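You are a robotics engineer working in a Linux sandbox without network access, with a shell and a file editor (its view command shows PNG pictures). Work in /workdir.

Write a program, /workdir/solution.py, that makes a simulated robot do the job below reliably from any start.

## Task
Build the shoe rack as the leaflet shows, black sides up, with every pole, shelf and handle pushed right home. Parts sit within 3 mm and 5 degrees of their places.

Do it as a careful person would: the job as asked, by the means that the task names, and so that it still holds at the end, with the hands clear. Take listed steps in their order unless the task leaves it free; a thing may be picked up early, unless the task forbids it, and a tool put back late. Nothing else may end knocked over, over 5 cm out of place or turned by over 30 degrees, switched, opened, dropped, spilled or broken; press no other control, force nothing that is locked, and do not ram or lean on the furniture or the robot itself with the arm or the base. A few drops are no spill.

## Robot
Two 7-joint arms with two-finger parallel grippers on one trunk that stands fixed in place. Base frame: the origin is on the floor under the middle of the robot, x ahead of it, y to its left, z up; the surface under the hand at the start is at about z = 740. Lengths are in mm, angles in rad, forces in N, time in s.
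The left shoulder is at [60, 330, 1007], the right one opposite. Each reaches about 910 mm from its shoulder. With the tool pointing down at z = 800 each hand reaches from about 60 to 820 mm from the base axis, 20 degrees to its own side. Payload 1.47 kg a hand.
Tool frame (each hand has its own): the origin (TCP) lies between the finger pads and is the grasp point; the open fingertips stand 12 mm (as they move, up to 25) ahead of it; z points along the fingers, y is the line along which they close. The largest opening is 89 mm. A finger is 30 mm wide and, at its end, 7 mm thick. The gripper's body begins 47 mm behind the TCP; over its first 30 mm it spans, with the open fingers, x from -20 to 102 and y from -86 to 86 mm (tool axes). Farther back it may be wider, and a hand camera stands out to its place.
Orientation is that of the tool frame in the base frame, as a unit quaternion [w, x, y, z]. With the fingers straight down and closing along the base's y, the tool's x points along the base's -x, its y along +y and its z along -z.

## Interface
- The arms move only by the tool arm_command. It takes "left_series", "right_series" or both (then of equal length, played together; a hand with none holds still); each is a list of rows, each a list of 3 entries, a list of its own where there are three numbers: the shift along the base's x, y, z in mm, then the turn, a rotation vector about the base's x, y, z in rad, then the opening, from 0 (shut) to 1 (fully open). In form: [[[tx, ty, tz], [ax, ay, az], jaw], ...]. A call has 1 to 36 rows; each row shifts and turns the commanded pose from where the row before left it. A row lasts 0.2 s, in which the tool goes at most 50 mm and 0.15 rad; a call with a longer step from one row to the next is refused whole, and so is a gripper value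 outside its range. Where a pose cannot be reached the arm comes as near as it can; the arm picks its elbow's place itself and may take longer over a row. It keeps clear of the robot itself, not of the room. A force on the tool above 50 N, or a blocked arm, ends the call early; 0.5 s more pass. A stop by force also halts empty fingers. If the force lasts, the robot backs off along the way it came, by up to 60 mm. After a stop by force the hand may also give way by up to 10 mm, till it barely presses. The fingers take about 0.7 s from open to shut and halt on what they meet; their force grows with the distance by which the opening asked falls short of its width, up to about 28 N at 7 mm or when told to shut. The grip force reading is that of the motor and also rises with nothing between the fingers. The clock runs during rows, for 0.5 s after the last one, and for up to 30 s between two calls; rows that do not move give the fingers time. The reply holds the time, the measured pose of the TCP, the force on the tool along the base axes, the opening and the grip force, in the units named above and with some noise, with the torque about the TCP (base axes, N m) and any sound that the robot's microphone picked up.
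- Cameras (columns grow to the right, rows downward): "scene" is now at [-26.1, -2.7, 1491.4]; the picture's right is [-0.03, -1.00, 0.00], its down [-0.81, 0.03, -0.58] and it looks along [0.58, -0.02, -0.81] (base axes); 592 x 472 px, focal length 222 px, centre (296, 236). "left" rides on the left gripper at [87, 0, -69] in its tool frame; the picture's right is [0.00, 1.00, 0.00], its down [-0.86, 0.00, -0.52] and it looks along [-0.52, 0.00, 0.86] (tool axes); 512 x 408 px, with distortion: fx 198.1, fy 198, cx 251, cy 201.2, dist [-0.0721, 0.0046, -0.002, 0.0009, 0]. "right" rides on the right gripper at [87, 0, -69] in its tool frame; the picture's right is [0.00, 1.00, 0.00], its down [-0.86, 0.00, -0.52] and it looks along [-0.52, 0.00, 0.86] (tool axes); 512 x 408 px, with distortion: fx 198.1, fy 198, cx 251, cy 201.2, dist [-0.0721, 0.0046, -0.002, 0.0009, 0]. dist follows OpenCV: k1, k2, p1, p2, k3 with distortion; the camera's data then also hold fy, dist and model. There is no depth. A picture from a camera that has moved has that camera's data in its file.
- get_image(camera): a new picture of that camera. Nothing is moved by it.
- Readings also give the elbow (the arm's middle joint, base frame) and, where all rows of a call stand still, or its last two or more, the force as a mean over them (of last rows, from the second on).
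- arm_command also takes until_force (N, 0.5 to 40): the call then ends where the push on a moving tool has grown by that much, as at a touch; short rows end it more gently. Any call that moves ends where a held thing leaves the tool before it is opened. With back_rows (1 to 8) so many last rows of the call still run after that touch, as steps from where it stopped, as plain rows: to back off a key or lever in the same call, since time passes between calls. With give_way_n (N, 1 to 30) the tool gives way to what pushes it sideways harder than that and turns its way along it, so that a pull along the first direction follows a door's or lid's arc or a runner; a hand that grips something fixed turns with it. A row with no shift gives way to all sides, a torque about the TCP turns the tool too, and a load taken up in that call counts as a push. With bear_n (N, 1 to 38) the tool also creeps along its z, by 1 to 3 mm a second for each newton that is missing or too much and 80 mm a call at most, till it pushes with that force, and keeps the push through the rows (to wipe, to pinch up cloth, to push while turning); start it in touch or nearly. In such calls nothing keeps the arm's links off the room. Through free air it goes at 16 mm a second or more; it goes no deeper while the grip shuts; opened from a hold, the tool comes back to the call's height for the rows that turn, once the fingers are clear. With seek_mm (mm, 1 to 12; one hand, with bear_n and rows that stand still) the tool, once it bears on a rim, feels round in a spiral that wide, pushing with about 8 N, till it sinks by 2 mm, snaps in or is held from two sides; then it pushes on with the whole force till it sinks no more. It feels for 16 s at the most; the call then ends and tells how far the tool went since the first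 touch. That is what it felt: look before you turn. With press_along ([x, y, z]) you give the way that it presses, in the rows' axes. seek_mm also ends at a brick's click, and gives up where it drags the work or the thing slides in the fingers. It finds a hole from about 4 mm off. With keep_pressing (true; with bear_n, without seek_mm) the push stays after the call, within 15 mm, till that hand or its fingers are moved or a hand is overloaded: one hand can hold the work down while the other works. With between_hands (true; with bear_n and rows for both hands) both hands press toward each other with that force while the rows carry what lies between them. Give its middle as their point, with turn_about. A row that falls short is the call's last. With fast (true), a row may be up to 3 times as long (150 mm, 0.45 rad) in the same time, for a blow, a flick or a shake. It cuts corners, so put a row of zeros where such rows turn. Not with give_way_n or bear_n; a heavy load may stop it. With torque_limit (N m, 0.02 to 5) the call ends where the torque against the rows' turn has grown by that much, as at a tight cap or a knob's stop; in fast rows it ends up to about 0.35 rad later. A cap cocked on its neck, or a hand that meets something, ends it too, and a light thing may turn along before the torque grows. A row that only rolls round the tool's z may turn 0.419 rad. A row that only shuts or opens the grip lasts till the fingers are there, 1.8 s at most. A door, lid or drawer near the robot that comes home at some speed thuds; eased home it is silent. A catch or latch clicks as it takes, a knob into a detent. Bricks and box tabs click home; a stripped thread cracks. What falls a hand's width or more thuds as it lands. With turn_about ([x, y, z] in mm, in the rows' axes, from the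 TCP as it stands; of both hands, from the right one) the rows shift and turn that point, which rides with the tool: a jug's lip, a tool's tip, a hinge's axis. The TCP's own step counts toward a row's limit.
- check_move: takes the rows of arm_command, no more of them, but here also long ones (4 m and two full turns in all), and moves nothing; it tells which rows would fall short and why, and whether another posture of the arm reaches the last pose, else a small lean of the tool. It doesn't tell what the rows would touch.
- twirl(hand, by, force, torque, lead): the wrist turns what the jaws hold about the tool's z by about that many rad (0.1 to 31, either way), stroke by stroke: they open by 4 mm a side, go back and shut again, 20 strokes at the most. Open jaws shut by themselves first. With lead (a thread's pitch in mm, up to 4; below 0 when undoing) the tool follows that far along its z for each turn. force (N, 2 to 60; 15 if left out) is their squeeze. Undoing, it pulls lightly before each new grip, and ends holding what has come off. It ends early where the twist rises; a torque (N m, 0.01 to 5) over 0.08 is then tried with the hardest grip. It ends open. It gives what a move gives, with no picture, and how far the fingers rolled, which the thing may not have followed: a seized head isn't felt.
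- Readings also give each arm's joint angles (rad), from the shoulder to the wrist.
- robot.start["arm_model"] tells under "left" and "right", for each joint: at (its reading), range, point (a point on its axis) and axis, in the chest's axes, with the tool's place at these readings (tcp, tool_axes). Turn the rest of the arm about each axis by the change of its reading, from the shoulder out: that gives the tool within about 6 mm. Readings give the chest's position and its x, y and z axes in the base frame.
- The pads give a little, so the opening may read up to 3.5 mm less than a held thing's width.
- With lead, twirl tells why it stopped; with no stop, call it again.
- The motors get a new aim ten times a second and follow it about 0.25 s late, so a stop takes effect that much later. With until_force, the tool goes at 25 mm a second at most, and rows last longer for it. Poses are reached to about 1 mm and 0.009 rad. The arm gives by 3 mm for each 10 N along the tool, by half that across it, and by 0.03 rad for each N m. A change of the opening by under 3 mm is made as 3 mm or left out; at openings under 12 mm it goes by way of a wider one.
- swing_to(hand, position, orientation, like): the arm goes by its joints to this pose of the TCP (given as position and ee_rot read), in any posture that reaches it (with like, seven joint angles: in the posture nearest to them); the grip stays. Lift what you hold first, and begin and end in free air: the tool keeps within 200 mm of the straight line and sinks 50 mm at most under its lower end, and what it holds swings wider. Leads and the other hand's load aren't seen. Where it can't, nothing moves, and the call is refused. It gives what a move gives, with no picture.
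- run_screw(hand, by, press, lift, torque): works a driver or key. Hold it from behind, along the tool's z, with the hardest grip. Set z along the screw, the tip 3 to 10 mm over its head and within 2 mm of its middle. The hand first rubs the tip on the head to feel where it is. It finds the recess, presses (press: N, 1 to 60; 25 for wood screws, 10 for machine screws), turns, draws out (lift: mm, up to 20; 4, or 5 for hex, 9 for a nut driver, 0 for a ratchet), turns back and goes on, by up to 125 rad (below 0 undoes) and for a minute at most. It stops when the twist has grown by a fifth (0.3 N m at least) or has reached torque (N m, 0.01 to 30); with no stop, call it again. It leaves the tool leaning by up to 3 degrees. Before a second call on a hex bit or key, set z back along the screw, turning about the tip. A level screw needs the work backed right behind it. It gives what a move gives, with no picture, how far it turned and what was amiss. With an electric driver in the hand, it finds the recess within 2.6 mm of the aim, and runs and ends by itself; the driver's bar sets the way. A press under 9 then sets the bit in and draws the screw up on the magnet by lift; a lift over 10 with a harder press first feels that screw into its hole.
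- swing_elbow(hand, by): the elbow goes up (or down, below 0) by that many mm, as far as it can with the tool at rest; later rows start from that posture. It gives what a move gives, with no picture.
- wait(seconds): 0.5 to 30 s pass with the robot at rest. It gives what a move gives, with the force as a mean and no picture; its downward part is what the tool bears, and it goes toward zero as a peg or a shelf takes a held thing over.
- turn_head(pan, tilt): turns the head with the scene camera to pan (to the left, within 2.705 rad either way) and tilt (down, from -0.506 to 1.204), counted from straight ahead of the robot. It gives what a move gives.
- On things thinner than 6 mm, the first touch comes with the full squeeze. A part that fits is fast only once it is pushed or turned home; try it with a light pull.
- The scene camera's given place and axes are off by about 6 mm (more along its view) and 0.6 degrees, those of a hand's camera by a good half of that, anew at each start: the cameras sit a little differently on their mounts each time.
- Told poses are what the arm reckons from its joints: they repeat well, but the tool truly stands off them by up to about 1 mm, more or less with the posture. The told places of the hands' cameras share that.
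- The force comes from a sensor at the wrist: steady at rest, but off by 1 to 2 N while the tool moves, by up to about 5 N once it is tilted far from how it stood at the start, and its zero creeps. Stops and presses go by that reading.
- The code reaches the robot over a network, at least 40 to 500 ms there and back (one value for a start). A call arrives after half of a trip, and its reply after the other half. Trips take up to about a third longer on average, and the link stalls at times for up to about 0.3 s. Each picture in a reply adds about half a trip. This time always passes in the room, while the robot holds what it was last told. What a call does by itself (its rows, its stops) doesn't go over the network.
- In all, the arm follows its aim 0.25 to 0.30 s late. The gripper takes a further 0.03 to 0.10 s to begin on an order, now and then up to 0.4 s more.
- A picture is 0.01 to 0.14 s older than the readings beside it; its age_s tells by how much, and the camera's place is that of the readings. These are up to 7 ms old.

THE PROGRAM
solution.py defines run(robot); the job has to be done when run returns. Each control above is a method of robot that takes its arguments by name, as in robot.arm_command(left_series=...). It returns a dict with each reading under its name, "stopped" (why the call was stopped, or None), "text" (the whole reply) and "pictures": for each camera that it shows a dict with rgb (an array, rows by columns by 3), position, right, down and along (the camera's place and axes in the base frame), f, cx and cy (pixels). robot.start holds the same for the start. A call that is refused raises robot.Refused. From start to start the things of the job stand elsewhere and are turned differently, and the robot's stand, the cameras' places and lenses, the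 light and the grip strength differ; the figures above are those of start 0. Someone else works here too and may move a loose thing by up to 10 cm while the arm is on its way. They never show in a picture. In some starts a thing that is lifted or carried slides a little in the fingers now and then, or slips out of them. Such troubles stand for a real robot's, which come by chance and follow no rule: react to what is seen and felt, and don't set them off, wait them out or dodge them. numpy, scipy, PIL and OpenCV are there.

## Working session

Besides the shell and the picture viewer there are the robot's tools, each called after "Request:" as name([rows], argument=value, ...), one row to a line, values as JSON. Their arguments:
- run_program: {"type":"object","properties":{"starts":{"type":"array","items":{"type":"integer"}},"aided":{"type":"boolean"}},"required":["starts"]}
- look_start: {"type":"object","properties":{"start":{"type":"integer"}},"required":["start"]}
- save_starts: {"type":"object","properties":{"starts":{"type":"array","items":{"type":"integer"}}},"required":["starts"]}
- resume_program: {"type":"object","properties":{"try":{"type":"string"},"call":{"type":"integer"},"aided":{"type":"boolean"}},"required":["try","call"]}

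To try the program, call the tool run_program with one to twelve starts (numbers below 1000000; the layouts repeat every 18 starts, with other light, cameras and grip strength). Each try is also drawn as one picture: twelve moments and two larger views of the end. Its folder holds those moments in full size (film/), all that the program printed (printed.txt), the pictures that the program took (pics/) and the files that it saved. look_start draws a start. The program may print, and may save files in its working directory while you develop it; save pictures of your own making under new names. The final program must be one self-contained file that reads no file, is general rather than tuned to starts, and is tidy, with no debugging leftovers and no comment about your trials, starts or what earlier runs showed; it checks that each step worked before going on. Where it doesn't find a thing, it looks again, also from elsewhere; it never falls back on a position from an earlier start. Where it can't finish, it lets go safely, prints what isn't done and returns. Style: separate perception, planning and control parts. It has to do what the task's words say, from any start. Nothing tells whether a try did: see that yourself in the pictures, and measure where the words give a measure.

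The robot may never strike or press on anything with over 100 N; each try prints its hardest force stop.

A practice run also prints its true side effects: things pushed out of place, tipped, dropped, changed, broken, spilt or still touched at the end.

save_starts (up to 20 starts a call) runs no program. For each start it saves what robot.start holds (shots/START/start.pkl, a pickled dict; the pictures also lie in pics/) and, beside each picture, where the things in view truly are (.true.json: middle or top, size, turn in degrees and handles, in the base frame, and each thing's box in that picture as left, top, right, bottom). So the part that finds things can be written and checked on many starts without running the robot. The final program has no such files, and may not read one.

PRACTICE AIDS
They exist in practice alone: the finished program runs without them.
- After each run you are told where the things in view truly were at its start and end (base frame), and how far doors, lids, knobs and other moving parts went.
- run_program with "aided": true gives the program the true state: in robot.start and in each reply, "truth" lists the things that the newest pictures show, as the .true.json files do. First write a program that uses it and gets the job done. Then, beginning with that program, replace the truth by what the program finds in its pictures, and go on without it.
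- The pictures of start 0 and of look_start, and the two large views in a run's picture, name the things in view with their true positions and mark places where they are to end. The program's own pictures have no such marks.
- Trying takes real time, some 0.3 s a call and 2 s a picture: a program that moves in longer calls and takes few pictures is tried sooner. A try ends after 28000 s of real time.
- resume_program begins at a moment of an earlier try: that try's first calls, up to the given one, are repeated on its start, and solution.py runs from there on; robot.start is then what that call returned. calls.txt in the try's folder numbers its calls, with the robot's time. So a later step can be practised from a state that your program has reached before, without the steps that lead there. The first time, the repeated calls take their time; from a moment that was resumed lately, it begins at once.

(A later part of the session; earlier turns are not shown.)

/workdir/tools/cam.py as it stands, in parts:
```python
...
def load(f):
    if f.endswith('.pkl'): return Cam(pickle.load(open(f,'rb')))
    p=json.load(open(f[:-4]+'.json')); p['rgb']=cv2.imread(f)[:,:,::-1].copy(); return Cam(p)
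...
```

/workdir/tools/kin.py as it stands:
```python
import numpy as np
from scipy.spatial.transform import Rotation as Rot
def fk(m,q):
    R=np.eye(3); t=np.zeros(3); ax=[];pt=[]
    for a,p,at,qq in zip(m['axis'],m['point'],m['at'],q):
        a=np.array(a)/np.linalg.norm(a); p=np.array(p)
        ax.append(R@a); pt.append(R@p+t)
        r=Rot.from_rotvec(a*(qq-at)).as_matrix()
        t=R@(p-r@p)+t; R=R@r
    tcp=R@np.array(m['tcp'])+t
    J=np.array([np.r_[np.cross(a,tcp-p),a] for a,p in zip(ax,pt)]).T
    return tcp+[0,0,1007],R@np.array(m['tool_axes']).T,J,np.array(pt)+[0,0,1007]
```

View /workdir/tmp/b.png

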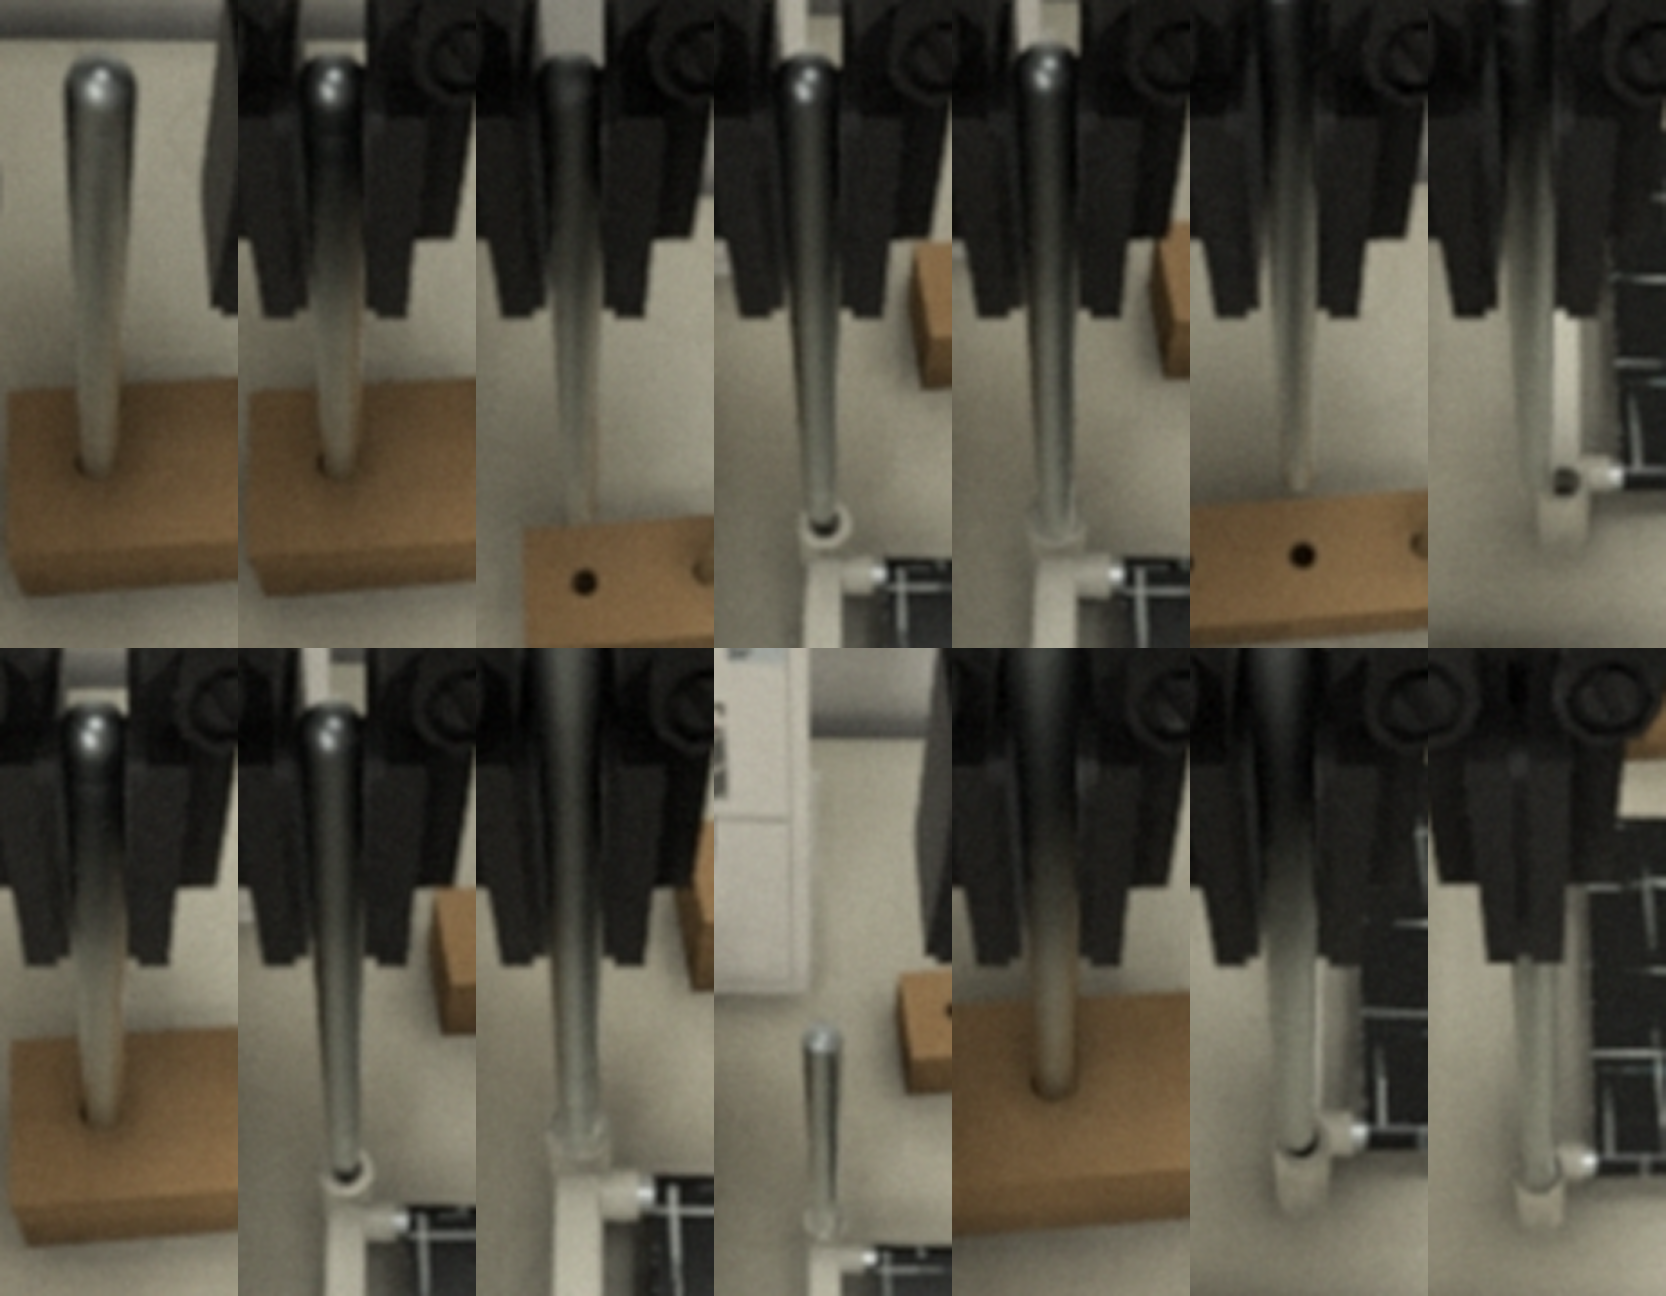

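```bash
mkdir -p /workdir/src; cd /workdir; cat > src/a_head.py <<'E'
"""Builds a three-tier shoe rack with two arms.

The file has four parts: perception (finding parts in pictures), planning (choosing hand poses that
can be reached and keep clear), control (moving, gripping and pressing) and the job itself.
Lengths are in mm, angles in rad and forces in N. A pose is a 4 x 4 matrix.
"""
import itertools

import cv2
import numpy as np
from scipy.optimize import least_squares
from scipy.spatial.transform import Rotation

HANDS = ("left", "right")
SIDE = {"left": 1, "right": -1}
OTHER = {"left": "right", "right": "left"}
AHEAD, LEFT, UP = np.eye(3)
DEG = np.pi / 180

# Sizes of the parts.
TABLE_Z = 740.0
HALF_SPAN = 101.5        # from the middle of a rack's end to a socket; panels and handles match it
HALF_LENGTH = 203.0      # from the middle of a shelf to an end bar
SHELF_HEIGHT = 46.0
SOCKET_BORE = 5.25
SOCKET_DEPTH = 16.5
END_BAR_TOP = 30.0
POLE_LENGTH = 158.0
POLE_RADIUS = 5.0
PANEL_HEIGHT = 120.0
SLEEVE_BORE = 7.5
SLEEVE_RADIUS = 9.5
BLOCK_SIZE = (50.0, 400.0, 36.0)
BLOCK_FLOOR = 6.0
HOLE_PITCH = 50.0
STAND_SIZE = (260.0, 80.0, 12.0)
PANEL_PITCH = 50.0
TIER = SHELF_HEIGHT + POLE_LENGTH - 2 * SOCKET_DEPTH


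class StepFailed(Exception):
    """A step could not be done, even after trying again."""


# ======================================================================================
# Geometry
# ======================================================================================

def unit(v):
    v = np.asarray(v, float)
    return v / np.maximum(np.linalg.norm(v, axis=-1, keepdims=True), 1e-9)


def shift(*offset):
    pose = np.eye(4)
    pose[:3, 3] = np.hstack(offset)
    return pose


def turn(rotation_vector, about=(0, 0, 0)):
    pose = np.eye(4)
    pose[:3, :3] = Rotation.from_rotvec(rotation_vector).as_matrix()
    pose[:3, 3] = about - pose[:3, :3] @ about
    return pose


def frame(origin, z, x):
    """The pose at origin with this z axis and its x axis as near to x as can be."""
    z = unit(z)
    y = unit(np.cross(z, x))
    pose = shift(origin)
    pose[:3, :3] = np.column_stack([np.cross(y, z), y, z])
    return pose


def level(origin, yaw):
    return shift(origin) @ turn(yaw * UP)


def nudge(pose, step):
    """The pose after a small shift and turn, both given in its own axes."""
    return pose @ shift(step[:3]) @ turn(step[3:])


def inverse(pose):
    return np.linalg.inv(pose)


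def place(pose, points):
    return np.asarray(points, float) @ pose[:3, :3].T + pose[:3, 3]


def origin_of(pose):
    return pose[:3, 3].copy()


def yaw_of(pose):
    return np.arctan2(pose[1, 0], pose[0, 0])


def moved_to(pose, origin):
    return shift(origin - pose[:3, 3]) @ pose


def difference(start, end):
    """The shift and the turn, in base axes, that lead from one pose to another."""
    return end[:3, 3] - start[:3, 3], Rotation.from_matrix(end[:3, :3] @ start[:3, :3].T).as_rotvec()


def blend(start, end, share):
    offset, rotation = difference(start, end)
    return shift(share * offset) @ turn(share * rotation, start[:3, 3]) @ start


def spaced(a, b, step):
    """Points from a to b, about step apart."""
    count = int(np.linalg.norm(np.subtract(b, a)) / step) + 2
    return np.linspace(a, b, count)


def corner(x_sign, y_sign, z=SHELF_HEIGHT):
    """A socket's place in the frame of a shelf: x across it, y along it, z up from its feet."""
    return np.array([x_sign * HALF_SPAN, y_sign * HALF_LENGTH, z])


CORNERS = list(itertools.product((-1, 1), (1, -1)))

E
cat > src/b_see.py <<'E'

# ======================================================================================
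# Perception
# ======================================================================================

LIGHT, WOOD = 0, 1


class View:
    """A picture with its camera: samples brightness and wood colour at points in space."""

    def __init__(self, picture, pose=None):
        self.pose = self.told_pose(picture) if pose is None else pose
        self.focal = np.array([picture["f"], picture.get("fy", picture["f"])], np.float32)
        self.centre = np.array([picture["cx"], picture["cy"]], np.float32)
        self.distortion = [float(k) for k in picture.get("dist", np.zeros(5))]
        rgb = np.asarray(picture["rgb"], np.float32)
        light = rgb.mean(axis=2)
        bright = np.percentile(light, 85)
        white = np.median(rgb[light > 0.8 * bright], axis=0)
        smooth = cv2.GaussianBlur(rgb / white, (0, 0), 0.7)
        wood = (smooth[..., 0] - smooth[..., 2]) / (smooth[..., 0] + smooth[..., 2] + 0.15)
        self.layers = np.dstack([light / bright, 2 * wood]).astype(np.float32)

    @staticmethod
    def told_pose(picture):
        return frame(picture["position"], picture["along"], picture["right"])

    @property
    def eye(self):
        return origin_of(self.pose)

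    def project(self, points):
        """Pixel positions of points; far outside the picture for those behind the camera."""
        local = (np.asarray(points, np.float32) - self.eye.astype(np.float32)) @ self.pose[:3, :3].astype(np.float32)
        depth = np.maximum(local[..., 2], 1e-2)
        x, y = np.clip(local[..., 0] / depth, -2.4, 2.4), np.clip(local[..., 1] / depth, -2.4, 2.4)
        k1, k2, p1, p2, k3 = self.distortion
        r2 = x * x + y * y
        gain = 1 + r2 * (k1 + r2 * (k2 + r2 * k3)) + 2 * (p1 * y + p2 * x)
        return np.stack([x * gain + p2 * r2, y * gain + p1 * r2], axis=-1) * self.focal + self.centre

    def sample(self, pixels, layer):
        """Values at rows of pixel positions, from the layer named for each row; NaN where unseen."""
        pixels = np.ascontiguousarray(pixels, np.float32)
        values = cv2.remap(self.layers, pixels, None, cv2.INTER_LINEAR, borderValue=(np.nan, np.nan))
        return np.where(np.reshape(layer, (-1, 1)) == WOOD, values[..., WOOD], values[..., LIGHT])

    def hide(self, points):
        """Leaves out the part of the picture that a convex body with these corners covers."""
        hull = cv2.convexHull(np.round(self.project(points)).astype(np.int32))
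        cv2.fillConvexPoly(self.layers, hull, (np.nan, np.nan))

    def hide_gripper(self, tool, opening):
        tip = fingertip_reach(opening)
        for sign in (1, -1):
            for part in ([(0, tip + 1), (8.5, tip + 1), (0, tip - 12)],
                         [(0, tip - 9), (13, tip - 9), (0, tip - 45), (18, tip - 45)],
                         [(0, tip - 42), (24, tip - 42), (-6, -50), (48, -50), (48, -42)]):
                points = [(x, sign * (max(opening / 2 + y, 0)), z) for y, z in part for x in (-16, 16)]
                self.hide(place(tool, points))
        for y in range(-90, 90, 20):
            self.hide(place(tool, list(itertools.product((-22, 22), (y, y + 20), (-46, -70)))))


def fingertip_reach(opening):
    """How far the fingertips stand ahead of the TCP."""
    return 24 - 12 * (opening / 89) ** 2


# An outline is an array with a row for each bit of edge: its place, the direction in which the
# picture gets brighter (or more wood-coloured) across it, and the layer that shows it.

def edges(points, directions, layer=LIGHT):
    points, directions = np.broadcast_arrays(points, unit(directions))
    return np.column_stack([points, directions, np.full(len(points), layer)])


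def ring_edges(centre, radius, count=20):
    """A level circle that is darker inside."""
    angles = np.arange(count) * 2 * np.pi / count
    outward = np.column_stack([np.cos(angles), np.sin(angles), 0 * angles])
    return edges(centre + radius * outward, outward)


def tube_edges(a, b, radius, eye, bright, step=6):
    points = spaced(a, b, step)
    across = unit(np.cross(np.subtract(b, a), points - eye))
    sense = -1 if bright else 1
    return np.vstack([edges(points + s * radius * across, sense * s * across) for s in (1, -1)])


def dome_edges(centre, axis, radius, eye, bright, count=9):
    """The rounded end of a tube that points along axis."""
    across = unit(np.cross(axis, centre - eye))
    forward = unit(np.cross(centre - eye, across))
    angles = np.linspace(0.15, np.pi - 0.15, count)[:, None]
    outward = np.cos(angles) * across + np.sin(angles) * forward
    return edges(centre + radius * outward, -outward if bright else outward)


def board_outline(size, eye, step=16):
    """The silhouette of a wooden box that stands on its frame's origin."""
    rows = []
    for axis, sign in itertools.product((0, 1), (1, -1)):
        outward, along = sign * np.eye(3)[axis], np.eye(3)[1 - axis]
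        facing = eye @ outward > size[axis] / 2
        middle = outward * size[axis] / 2 + (0 if facing else size[2]) * UP
        half = along * (size[1 - axis] / 2 - 5)
        rows.append(edges(spaced(middle - half, middle + half, min(step, size[1 - axis] / 6)), -outward, WOOD))
    return np.vstack(rows)


def block_outline(eye):
    return board_outline(BLOCK_SIZE, eye)


def stand_outline(eye):
    return board_outline(STAND_SIZE, eye)


def cloth_outline(eye):
    rows = []
    for sign in (1, -1):
        rows.append(edges(spaced((-85, sign * 183.5, 29), (85, sign * 183.5, 29), 12), sign * LEFT))
        rod = tube_edges((sign * 91, -172, 23), (sign * 91, 172, 23), 6, eye, bright=False, step=20)
        rows.append(rod[rod[:, 3] * sign > 0])
    return np.vstack(rows)


def socket_outline(corners):
    return lambda eye: np.vstack([ring_edges(corner(*signs), SOCKET_BORE) for signs in corners])


def search(view, outline, poses, width, contrast=0.12):
    """Scores each pose by how clearly the outline shows there, width mm to either side of its edges."""
    rows = outline(place(inverse(poses[len(poses) // 2]), view.eye))
    scores = []
    for batch in np.array_split(np.asarray(poses, np.float32), len(poses) // 2000 + 1):
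        sides = []
        for sense in (1, -1):
            points = np.column_stack([rows[:, :3] + sense * width * rows[:, 3:6], np.ones(len(rows))])
            placed = (points.astype(np.float32) @ batch[:, :3].reshape(-1, 4).T).reshape(len(rows), -1, 3)
            sides.append(view.sample(view.project(placed), rows[:, 6]))
        scores.append(np.nan_to_num(np.tanh((sides[0] - sides[1]) / contrast)).mean(axis=0))
    return np.concatenate(scores)


def poses_around(pose, reach, step, yaw_reach=0.0, yaw_step=1.0):
    """A grid of poses shifted in a pose's own xy plane and turned about its z."""
    def grid(limit, stride):
        return np.arange(-int(limit / stride), int(limit / stride) + 1) * stride

    xs, ys = (grid(limit, step) for limit in np.broadcast_to(reach, 2))
    offsets = np.array(list(itertools.product(xs, ys, [0]))) @ pose[:3, :3].T
    turned = np.array([pose @ turn(yaw * UP) for yaw in grid(yaw_reach, yaw_step)])
    poses = np.repeat(turned[:, None], len(offsets), axis=1)
    poses[:, :, :3, 3] += offsets
    return poses.reshape(-1, 4, 4)


def best_pose(view, outline, poses, width, contrast=0.12):
    scores = search(view, outline, poses, width, contrast)
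    return poses[np.argmax(scores)], float(scores.max())


def measure_edges(view, rows, pose, reach):
    """For each bit of edge: its place, its normal in the picture, the offset (px) and strength found."""
    points = place(pose, rows[:, :3])
    pixels = view.project(points)
    normals = rows[:, 3:6] @ pose[:3, :3].T
    across = view.project(points + 0.5 * normals) - pixels
    sight = unit(points - view.eye)
    tangents = np.where(np.abs(rows[:, 5:6]) < 1e-9, np.cross(pose[:3, 2], normals), np.cross(sight, normals))
    along = unit(view.project(points + 0.5 * unit(tangents)) - pixels)
    across = unit(across - along * np.sum(across * along, axis=1, keepdims=True))
    offsets = np.arange(-reach - 1.5, reach + 1.51, 0.5)
    spots = pixels[:, None] + offsets[:, None] * across[:, None]
    profile = sum(view.sample(spots + k * along[:, None], rows[:, 6]) for k in (-0.7, 0, 0.7)) / 3
    seen = np.isfinite(profile).all(axis=1)
    profile = np.nan_to_num(profile)
    slope = (profile[:, 4:] + profile[:, 3:-1] - profile[:, 1:-3] - profile[:, :-4]) / 3
    offsets = offsets[2:-2]
    is_peak = (slope[:, 1:-1] >= slope[:, :-2]) & (slope[:, 1:-1] >= slope[:, 2:])
    appeal = is_peak * np.sqrt(np.maximum(slope[:, 1:-1], 0)) * np.exp(-0.5 * (offsets[1:-1] / reach) ** 2)
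    peak = np.argmax(appeal, axis=1) + 1
    before, top, after = (slope[np.arange(len(rows)), peak + k] for k in (-1, 0, 1))
    found = offsets[peak] + 0.25 * np.clip((after - before) / np.maximum(2 * top - before - after, 1e-9), -1, 1)
    strength = np.where(appeal.max(axis=1) > 0, top, 0)
    return points[seen], across[seen], found[seen], strength[seen]


def fit(views, outline, pose, spread, reaches=(4, 3, 2, 1.5, 1.5), faint=0.02):
    """Draws a pose onto the edges in the views.

    spread says how far the pose may be off along and about its own axes. Returns the pose and the
    number of bits of edge that back it, as a share of all that the outline has.
    """
    spread = np.asarray(spread, float)
    change, support = np.zeros(6), 0.0
    start = pose
    for reach in reaches:
        slopes, offsets, weights, total = [], [], [], 0
        for view in views:
            rows = outline(place(inverse(pose), view.eye))
            total += len(rows)
            points, across, found, strength = measure_edges(view, rows, pose, reach)
            local = place(inverse(pose), points)
            moves = [view.project(place(nudge(pose, size * axis), local)) - view.project(points)
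                     for size, axis in zip((0.5, 0.5, 0.5, 2e-3, 2e-3, 2e-3), np.eye(6))]
            slopes.append(np.einsum("kni,ni->nk", moves, across) / (0.5, 0.5, 0.5, 2e-3, 2e-3, 2e-3) * spread)
            offsets.append(found)
            weights.append(strength ** 2 / (strength ** 2 + faint ** 2))
        slopes, offsets, weights = np.vstack(slopes), np.hstack(offsets), np.hstack(weights)
        step = np.zeros(6)
        for scale in (reach, reach / 2, reach / 3, reach / 3):
            trust = weights / (1 + ((offsets - slopes @ step) / scale) ** 2) ** 2 / 0.5 ** 2
            step = np.linalg.solve(slopes.T * trust @ slopes + np.eye(6), slopes.T * trust @ offsets - change)
        change += step
        pose = nudge(start, change * spread)
        support = float(np.sum(weights * (np.abs(offsets - slopes @ step) < 0.8)) / total)
    return pose, support

E
cat > tools/t.py <<'E'
import sys,pickle,glob,time,json
import numpy as np, cv2
from scipy.spatial.transform import Rotation
def loadsrc(g,parts=('a_head','b_see')):
    for p in parts: exec(compile(open(f'/workdir/src/{p}.py').read(),p,'exec'),g)
def draw(view,rgb,items,scale=3,crop=None,inv=np.linalg.inv):
    im=cv2.resize(rgb[:,:,::-1],None,fx=scale,fy=scale,interpolation=cv2.INTER_CUBIC)
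    m=cv2.resize(np.isnan(view.layers[...,0]).astype(np.uint8),None,fx=scale,fy=scale,interpolation=cv2.INTER_NEAREST)
    cs,_=cv2.findContours(m,cv2.RETR_LIST,cv2.CHAIN_APPROX_NONE); cv2.drawContours(im,cs,-1,(255,128,0),1)
    for k,(outline,pose) in enumerate(items):
        T=inv(pose); rows=outline(T[:3,:3]@view.eye+T[:3,3])
        uv=(view.project(rows[:,:3]@pose[:3,:3].T+pose[:3,3])+0.5)*scale-0.5
        for u,v in uv:
            if abs(u)<9999 and abs(v)<9999: cv2.circle(im,(int(u*16),int(v*16)),16,[(0,0,255),(0,255,0),(0,255,255),(255,0,255)][k%4],-1,cv2.LINE_AA,4)
    if crop: im=im[crop[1]*scale:crop[3]*scale,crop[0]*scale:crop[2]*scale]
    return im
def montage(ims,out,width=1800):
    H=max(i.shape[0] for i in ims); W=max(i.shape[1] for i in ims)
    ims=[cv2.copyMakeBorder(i,0,H-i.shape[0],0,W-i.shape[1],0) for i in ims]
    nc=max(1,min(len(ims),width//W))
    while len(ims)%nc: ims.append(ims[0]*0)
    cv2.imwrite(out,np.vstack([np.hstack(ims[i:i+nc]) for i in range(0,len(ims),nc)]))
E
cat > tmp/t1.py <<'E'
import sys; sys.path.insert(0,'/workdir/tools')
from t import *
loadsrc(globals())
np.set_printoptions(precision=2,suppress=True,linewidth=200)
st=pickle.load(open('shots/0/start.pkl','rb'))
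m=st['arm_model']['left']; tool=shift(np.array(m['tcp'])+st['chest position']); tool[:3,:3]=np.array(m['tool_axes']).T
mount=inverse(tool)@View.told_pose(st['pictures']['left']); print(mount)
ims=[]
for f,o in (('003_start0/sh0',88.9),('009_start0/p0',26.7),('007_start0/e0',10.1),('009_start0/p3',1.6),('003_start0/pole0',88.9),('007_start0/a0',35.5)):
    p=pickle.load(open(f'runs/{f}.pkl','rb')); v=View(p); v.hide_gripper(v.pose@inverse(mount),o)
    t0=time.time()
    P,s=best_pose(v,cloth_outline,poses_around(level((440,0,740),0),100,6,12*DEG,3*DEG),7); t1=time.time()
    P2,s2=fit([v],cloth_outline,P,(8,8,0,0,0,.05),(6,4,3,2,2))
    B,sb=best_pose(v,block_outline,poses_around(level((700,-50,740),0),100,6,24*DEG,2*DEG),7,0.3)
    B2,sb2=fit([v],block_outline,B,(8,8,0,0,0,.05),(6,4,3,2,2))
    print(f,origin_of(P),yaw_of(P)/DEG,s,t1-t0,'|',origin_of(P2),yaw_of(P2)/DEG,s2,'|',origin_of(B2),yaw_of(B2)/DEG,sb,sb2)
    ims.append(draw(v,p['rgb'],[(cloth_outline,P2),(socket_outline(CORNERS),P2),(block_outline,B2)],2)[::-1,::-1])
montage(ims,'tmp/a.png',2100)
E
python3 tmp/t1.py
```

```text
[[  0.    -0.86  -0.52  84.99]
 [  1.     0.     0.     0.65]
 [  0.    -0.52   0.86 -69.81]
 [  0.     0.     0.     1.  ]]
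003_start0/sh0 [458. -24. 740.] 0.0 0.6564893126487732 0.1127779483795166 | [460.4  -25.54 740.  ] -0.0016504260827258446 0.4230799973011017 | [682.37 -64.83 740.  ] 4.020282839785318 0.48660409450531006 0.5420951843261719
009_start0/p0 [458. -18. 740.] -3.0 0.6063231229782104 0.07365274429321289 | [459.17 -19.65 740.  ] -0.07955889875859352 0.5539333820343018 | [681.85 -65.35 740.  ] 4.3898969167703 0.695611834526062 0.7765982747077942
007_start0/e0 [464. -24. 740.] 0.0 0.43053412437438965 0.07724857330322266 | [459.67 -26.41 740.  ] -0.23317098330572733 0.39986327290534973 | [682.63 -67.47 740.  ] 4.532671050064752 0.7219488024711609 0.7948445081710815
009_start0/p3 [464. -24. 740.] 0.0 0.9387462139129639 0.0652012825012207 | [459.11 -30.05 740.  ] -0.050973244007710944 0.8883739709854126 | [681.47 -62.64 740.  ] 4.261674148133899 0.569434642791748 0.658892810344696
003_start0/pole0 [464. -36. 740.] 0.0 0.5384672284126282 0.10997390747070312 | [457.9  -29.84 740.  ] -0.11781892737509875 0.42316558957099915 | [682.2  -62.97 740.  ] 4.559733534700258 0.7947238087654114 0.8059365749359131
007_start0/a0 [464. -24. 740.] 0.0 0.32691025733947754 0.07481980323791504 | [463.46 -24.71 740.  ] 0.02518005611684403 0.2529945969581604 | [682.41 -63.89 740.  ] 4.6042689707959825 0.7172593474388123 0.7456580996513367
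```

View /workdir/tmp/a.png

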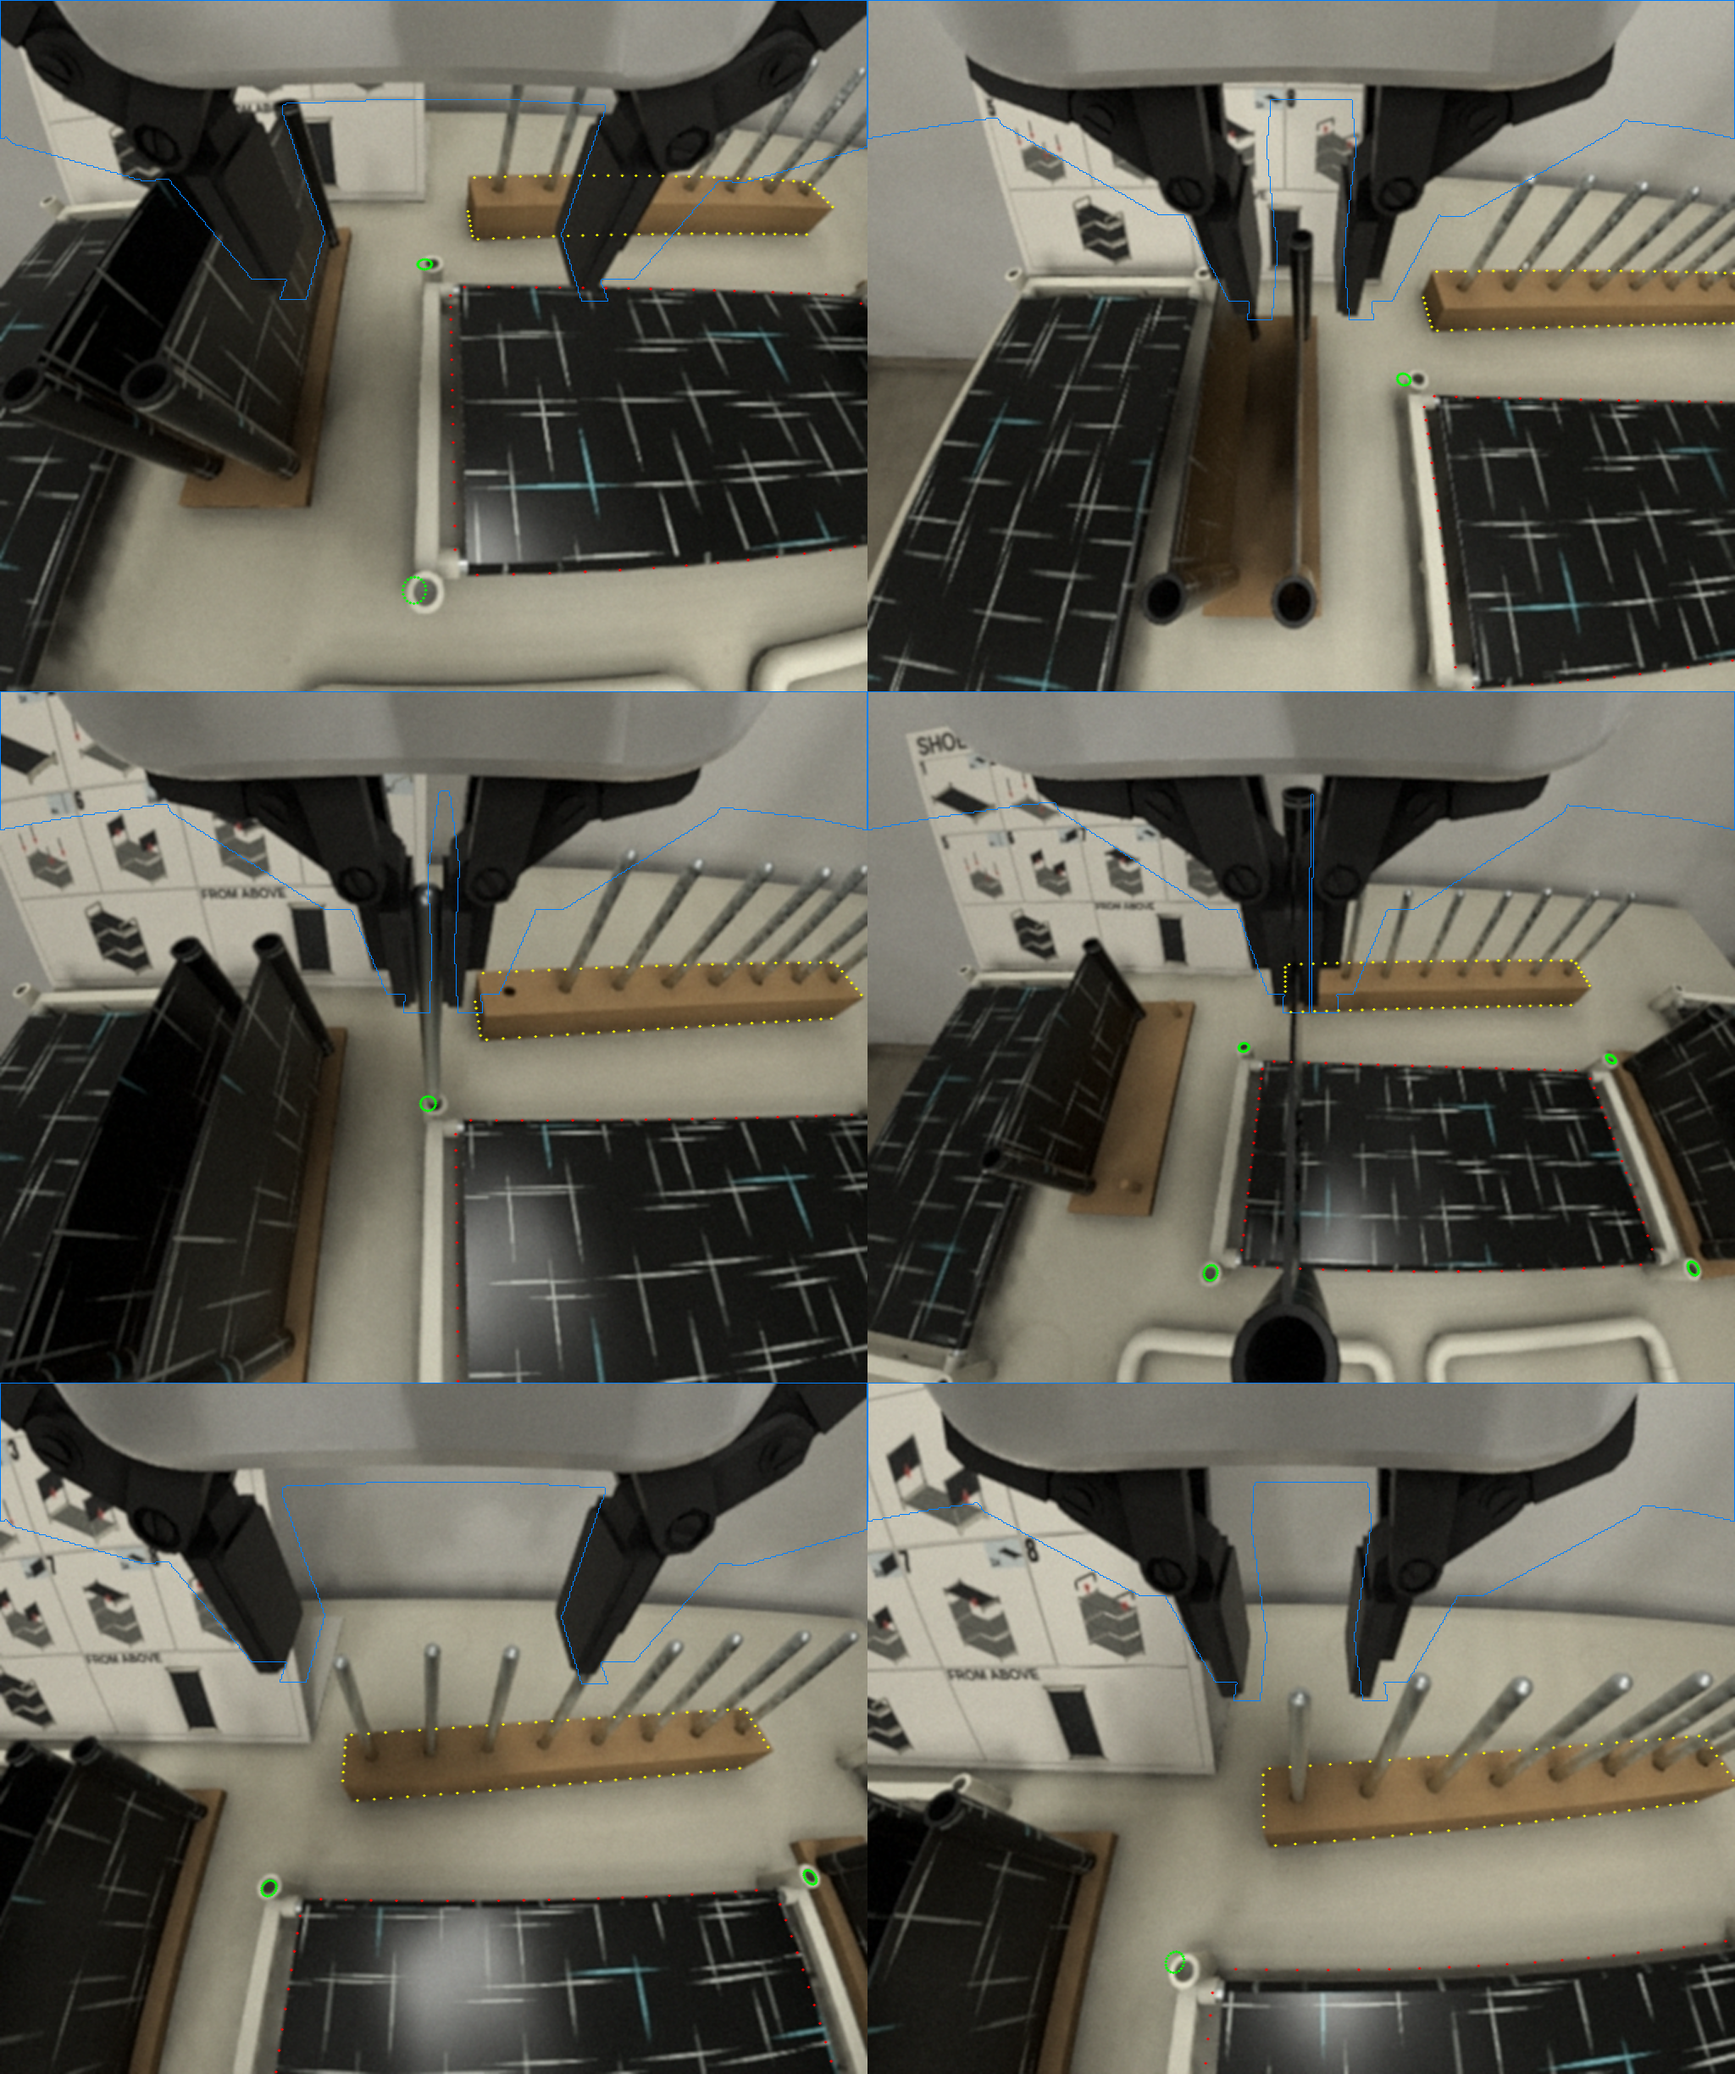

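```bash
cd /workdir; cat > tmp/t2.py <<'E'
import sys; sys.path.insert(0,'/workdir/tools')
from t import *
loadsrc(globals())
np.set_printoptions(precision=2,suppress=True,linewidth=200)
st=pickle.load(open('shots/0/start.pkl','rb'))
m=st['arm_model']['left']; tool=shift(np.array(m['tcp'])+st['chest position']); tool[:3,:3]=np.array(m['tool_axes']).T
mount=inverse(tool)@View.told_pose(st['pictures']['left'])
base=level((461,-37,740),0)
obs=[]
ring=lambda eye: ring_edges(np.zeros(3),SOCKET_BORE)
for f in sorted(glob.glob('runs/003*/*.pkl')+glob.glob('runs/004*/*.pkl')+glob.glob('runs/009*/[ph]*.pkl')):
    p=pickle.load(open(f,'rb'))
    if 'dist' not in p or 'p4' in f: continue
    v=View(p); T=v.pose@inverse(mount)
    for c in CORNERS:
        P,s=best_pose(v,ring,poses_around(base@shift(corner(*c)),16,1),1.6,0.15)
        if s<0.6: continue
        P2,s2=fit([v],ring,P,(2,2,0,0,0,0),(2,1.5,1.5))
        d=origin_of(P2)-v.eye
        print(f[5:],c,origin_of(P2),round(s,2),round(s2,2),int(np.linalg.norm(d)))
        if s2>0.7: obs.append((v.pose,c,unit(d@v.pose[:3,:3])))
def res(x):
    B=level((x[6],x[7],740+x[9]),x[8]); out=[]
    for T,c,d in obs:
        q=place(inverse(nudge(T,x[:6])),place(B,corner(*c)+[c[0]*x[10],c[1]*x[11],0]))
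        out.append(q-d*np.linalg.norm(q))
    return np.r_[np.ravel(out),x[9]*W]
for W in (0.01,10):
  r=least_squares(res,np.r_[np.zeros(6),461,-37,0,0,0,0],loss='soft_l1',f_scale=0.5,x_scale='jac')
  print(len(obs),r.x[:3],r.x[3:6]/DEG,r.x[6:8],r.x[8]/DEG,r.x[9:]); print(np.linalg.norm(r.fun[:-1].reshape(-1,3),axis=1))
np.save('tmp/corr0.npy',r.x)
E
python3 tmp/t2.py
```

```text
003_start0/h0.pkl (-1, 1) [361.91 173.3  786.  ] 1.0 1.0 191
003_start0/p0.pkl (-1, 1) [358.59 171.49 786.  ] 1.0 1.0 269
003_start0/p0.pkl (1, 1) [562.97 170.33 786.  ] 1.0 0.5 322
003_start0/pole0.pkl (1, 1) [560.95 172.92 786.  ] 1.0 0.99 282
003_start0/pole0.pkl (1, -1) [ 559.43 -232.97  786.  ] 1.0 0.75 381
003_start0/sh0.pkl (-1, 1) [358.15 172.34 786.  ] 1.0 0.99 183
003_start0/sh0.pkl (1, 1) [562.59 172.08 786.  ] 1.0 0.9 260
003_start0/sh1.pkl (-1, 1) [360.07 172.01 786.  ] 1.0 0.99 144
003_start0/sh1.pkl (1, 1) [565.68 171.23 786.  ] 0.99 0.94 293
004_start0/e0.pkl (-1, 1) [358.5  175.86 786.  ] 0.93 0.87 391
004_start0/e1.pkl (-1, 1) [358.88 174.07 786.  ] 0.93 0.89 348
004_start0/e10.pkl (-1, 1) [368.42 159.01 786.  ] 0.93 0.74 450
004_start0/e10.pkl (-1, -1) [ 360.82 -250.7   786.  ] 0.79 0.92 573
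004_start0/e10.pkl (1, 1) [568.8  160.39 786.  ] 0.99 0.6 300
004_start0/e10.pkl (1, -1) [ 565.82 -252.11  786.  ] 0.96 0.84 460
004_start0/e6.pkl (-1, 1) [360.   173.95 786.  ] 1.0 0.99 142
004_start0/e6.pkl (1, 1) [566.84 172.6  786.  ] 0.97 0.99 285
004_start0/e6.pkl (1, -1) [ 556.55 -229.88  786.  ] 0.83 0.81 425
004_start0/e7.pkl (1, 1) [560.78 172.39 786.  ] 1.0 0.99 246
004_start0/e9.pkl (-1, 1) [351.22 164.49 786.  ] 1.0 0.9 416
004_start0/e9.pkl (1, 1) [559.77 162.38 786.  ] 1.0 0.8 295
009_start0/hand0.pkl (-1, 1) [354.59 176.87 786.  ] 0.95 0.59 516
009_start0/hand0.pkl (1, 1) [561.57 175.26 786.  ] 0.91 0.74 555
009_start0/hand0.pkl (1, -1) [ 558.45 -233.19  786.  ] 0.78 0.59 539
009_start0/hand1.pkl (-1, 1) [354.87 176.02 786.  ] 0.94 0.54 515
009_start0/hand1.pkl (1, 1) [561.51 175.78 786.  ] 0.9 0.64 555
009_start0/hand1.pkl (1, -1) [ 559.56 -229.88  786.  ] 0.77 0.59 538
009_start0/hand2.pkl (-1, 1) [354.77 176.24 786.  ] 0.94 0.49 515
009_start0/hand2.pkl (1, 1) [561.33 176.09 786.  ] 0.91 0.69 555
009_start0/hand2.pkl (1, -1) [ 558.33 -233.09  786.  ] 0.77 0.59 539
009_start0/p0.pkl (1, 1) [561.84 171.13 786.  ] 1.0 0.99 285
009_start0/p1.pkl (1, 1) [563.07 170.3  786.  ] 1.0 1.0 218
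009_start0/p1025.pkl (-1, 1) [357.47 171.83 786.  ] 1.0 0.95 331
009_start0/p1025.pkl (1, 1) [562.55 170.53 786.  ] 0.99 0.55 343
009_start0/p2.pkl (1, 1) [563.24 170.33 786.  ] 1.0 1.0 218
009_start0/p3.pkl (-1, 1) [356.75 173.49 786.  ] 1.0 0.99 319
009_start0/p3.pkl (-1, -1) [ 356.24 -230.7   786.  ] 1.0 0.6 451
009_start0/p3.pkl (1, 1) [562.65 173.42 786.  ] 0.98 0.55 364
009_start0/p3.pkl (1, -1) [ 559.76 -230.87  786.  ] 0.87 0.59 483
009_start0/p895.pkl (1, 1) [562.83 170.25 786.  ] 1.0 1.0 233
009_start0/p925.pkl (1, 1) [562.45 170.97 786.  ] 1.0 1.0 256
009_start0/p975.pkl (1, 1) [562.73 170.85 786.  ] 1.0 0.8 299
28 [ -3.48  19.04 -24.31] [-0.29 -0.55 -0.02] [463.21 -36.13] -0.4685991047761298 [33.26  0.05 -0.4 ]
[0.15 0.48 0.23 0.63 0.16 0.78 0.25 0.53 0.64 0.07 1.12 0.39 0.45 0.2  0.32 0.67 0.38 0.48 0.6  0.75 0.32 0.14 0.29 0.25 0.53 0.15 0.24 0.57]
28 [-3.34  1.84  4.22] [-0.29 -0.56 -0.03] [463.25 -36.03] -0.46707228580325943 [ 0.    0.   -0.42]
[0.13 0.35 0.24 0.66 0.28 0.85 0.23 0.53 0.48 0.16 1.27 0.41 0.43 0.12 0.3  0.61 0.38 0.48 0.66 0.85 0.39 0.17 0.31 0.27 0.6  0.13 0.25 0.61]
```

```bash
cd /workdir; head -14 runs/009_start0/printed.txt | cut -c1-220; cat > tmp/t3.py <<'E'
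import sys; sys.path.insert(0,'/workdir/tools')
from t import *
import kin,ast
loadsrc(globals())
np.set_printoptions(precision=1,suppress=True,linewidth=200)
st=pickle.load(open('shots/0/start.pkl','rb'))
qs=[ast.literal_eval(l) for l in open('runs/009_start0/printed.txt') if l.startswith('[')][:2]
x=np.load('tmp/corr0.npy')
ims=[]
def circ(im,v,c,r,s,col):
    u=(v.project(c[None])[0]+.5)*s; a=unit(np.cross(c-v.eye,[0.3,0.2,1])); b=unit(np.cross(c-v.eye,a))
    t=np.linspace(0,6.29,40)[:,None]; P=(v.project(c+r*(np.cos(t)*a+np.sin(t)*b))+.5)*s
    cv2.polylines(im,[P.astype(np.int32)],True,col,1,cv2.LINE_AA); cv2.circle(im,tuple(u.astype(int)),3,col,-1)
for n,q in zip(('hand0','hand1'),qs):
    p=pickle.load(open(f'runs/009_start0/{n}.pkl','rb')); v=View(p); v.pose=nudge(v.pose,x[:6])
    tcp,R,J,pts=kin.fk(st['arm_model']['right'],q); print(tcp,pts,J[3:].T)
    im=cv2.resize(p['rgb'][:,:,::-1],None,fx=3,fy=3,interpolation=cv2.INTER_CUBIC)
    circ(im,v,pts[5],50,3,(0,0,255)); circ(im,v,pts[6],37,3,(0,255,0)); circ(im,v,tcp-247*R[:,2],45,3,(255,0,0)); circ(im,v,pts[5]-100*J[3:,4]*np.sign(J[3:,4]@(pts[5]-pts[3])),45,3,(0,255,255))
    ims.append(im[::-1,::-1][600:,600:])
for s in (0,7):
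    st2=pickle.load(open(f'shots/{s}/start.pkl','rb')); p=st2['pictures']['scene']; v=View(p)
    im=cv2.resize(p['rgb'][:,:,::-1],None,fx=2,fy=2,interpolation=cv2.INTER_CUBIC)
    for h in HANDS:
        m=st2['arm_model'][h]; tcp,R,J,pts=kin.fk(m,m['at'])
        circ(im,v,pts[5],50,2,(0,0,255)); circ(im,v,pts[6],37,2,(0,255,0)); circ(im,v,tcp-247*R[:,2],45,2,(255,0,0))
        for d in (100,200): circ(im,v,pts[5]-d*J[3:,4]*np.sign(J[3:,4]@(pts[5]-pts[3])),45,2,(0,255,255))
    ims.append(im[:620,130:1060])
montage(ims,'tmp/a.png',1900)
E
python3 tmp/t3.py
```

```text
left to [ 430  200 1200] at [ 429.5  200.3 1199.8] rerr 0.003 F [-0.3, 0.2, 0.1] T [-0.04, -0.03, -0.01] open 88.9 0.0 t 1.4
right to [ 380 -100 1000] at [ 380.6 -100.2  999.8] rerr 0.004 F [0.6, -0.2, 0.0] T [0.01, 0.07, 0.0] open 88.9 0.0 t 2.9
right to [380  30 950] at [380.1  30.3 950.2] rerr 0.005 F [0.1, -0.1, 0.0] T [0.0, 0.0, -0.01] open 26.9 0.0 t 5.9
left to [ 440  -50 1180] at [ 439.4  -49.1 1180.4] rerr 0.002 F [0.1, 0.3, 0.0] T [-0.03, 0.01, 0.0] open 88.9 0.0 t 8.7
[2.058, -1.695, -1.827, 2.665, -0.482, -0.026, -2.946]
right to [380  30 950] at [379.9  29.5 949.3] rerr 0.005 F [0.0, 0.2, 0.2] T [-0.04, 0.01, -0.01] open 26.9 0.1 t 11.8
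[2.059, -1.655, -1.719, 2.686, 0.047, -0.037, -1.785]
right grip 88.9 0.1 F [-0.1, 0.2, 0.4]
left to [ 430  200 1200] at [ 430.4  200.1 1199.9] rerr 0.002 F [0.0, 0.4, 0.5] T [-0.05, 0.0, 0.0] open 88.9 0.0 t 16.9
right to [ 380 -100 1050] at [ 380.  -100.5 1048.7] rerr 0.006 F [-0.3, -0.1, 0.5] T [-0.08, 0.0, -0.05] open 88.9 0.1 t 19.9
right to [ 300 -400 1100] at [ 299.6 -399.9 1099.7] rerr 0.006 F [0.2, -0.3, 0.1] T [0.04, 0.03, -0.01] open 88.9 0.0 t 22.9
left to [525 258 960] at [525.5 258.2 959.9] rerr 0.004 F [0.0, 0.0, 0.6] T [-0.01, -0.02, 0.0] open 26.9 0.0 t 24.9
left to [525 258 875] at [525.4 258.2 875.4] rerr 0.002 F [-0.4, 0.3, 0.2] T [-0.05, -0.06, 0.0] open 26.9 0.0 t 28.2
left grip 1.6 23.8 F [-0.3, 0.1, 0.1]
[379.2  29.6 948.9] [[  60.  -330.  1007. ]
 [  60.  -330.  1007. ]
 [ 196.1 -586.9  970.7]
 [ 240.2 -561.7  957.5]
 [ 305.2 -217.4  934. ]
 [ 305.2 -217.4  934. ]
 [ 379.5 -120.2  948.9]] [[ 0.   0.   1. ]
 [-0.9 -0.5  0. ]
 [ 0.5 -0.9 -0.1]
 [ 0.3  0.   1. ]
 [-0.   1.  -0. ]
 [-0.2 -0.   1. ]
 [-0.   1.  -0. ]]
[379.5  29.4 949.6] [[  60.  -330.  1007. ]
 [  60.  -330.  1007. ]
 [ 197.  -587.9  982.4]
 [ 242.5 -562.9  974.7]
 [ 305.8 -217.7  965.2]
 [ 305.8 -217.7  965.2]
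 [ 379.8 -120.4  949.1]] [[ 0.   0.   1. ]
 [-0.9 -0.5  0. ]
 [ 0.5 -0.9 -0.1]
 [ 0.2 -0.   1. ]
 [-0.   1.   0. ]
 [ 0.2 -0.   1. ]
 [-0.   1.   0. ]]
```

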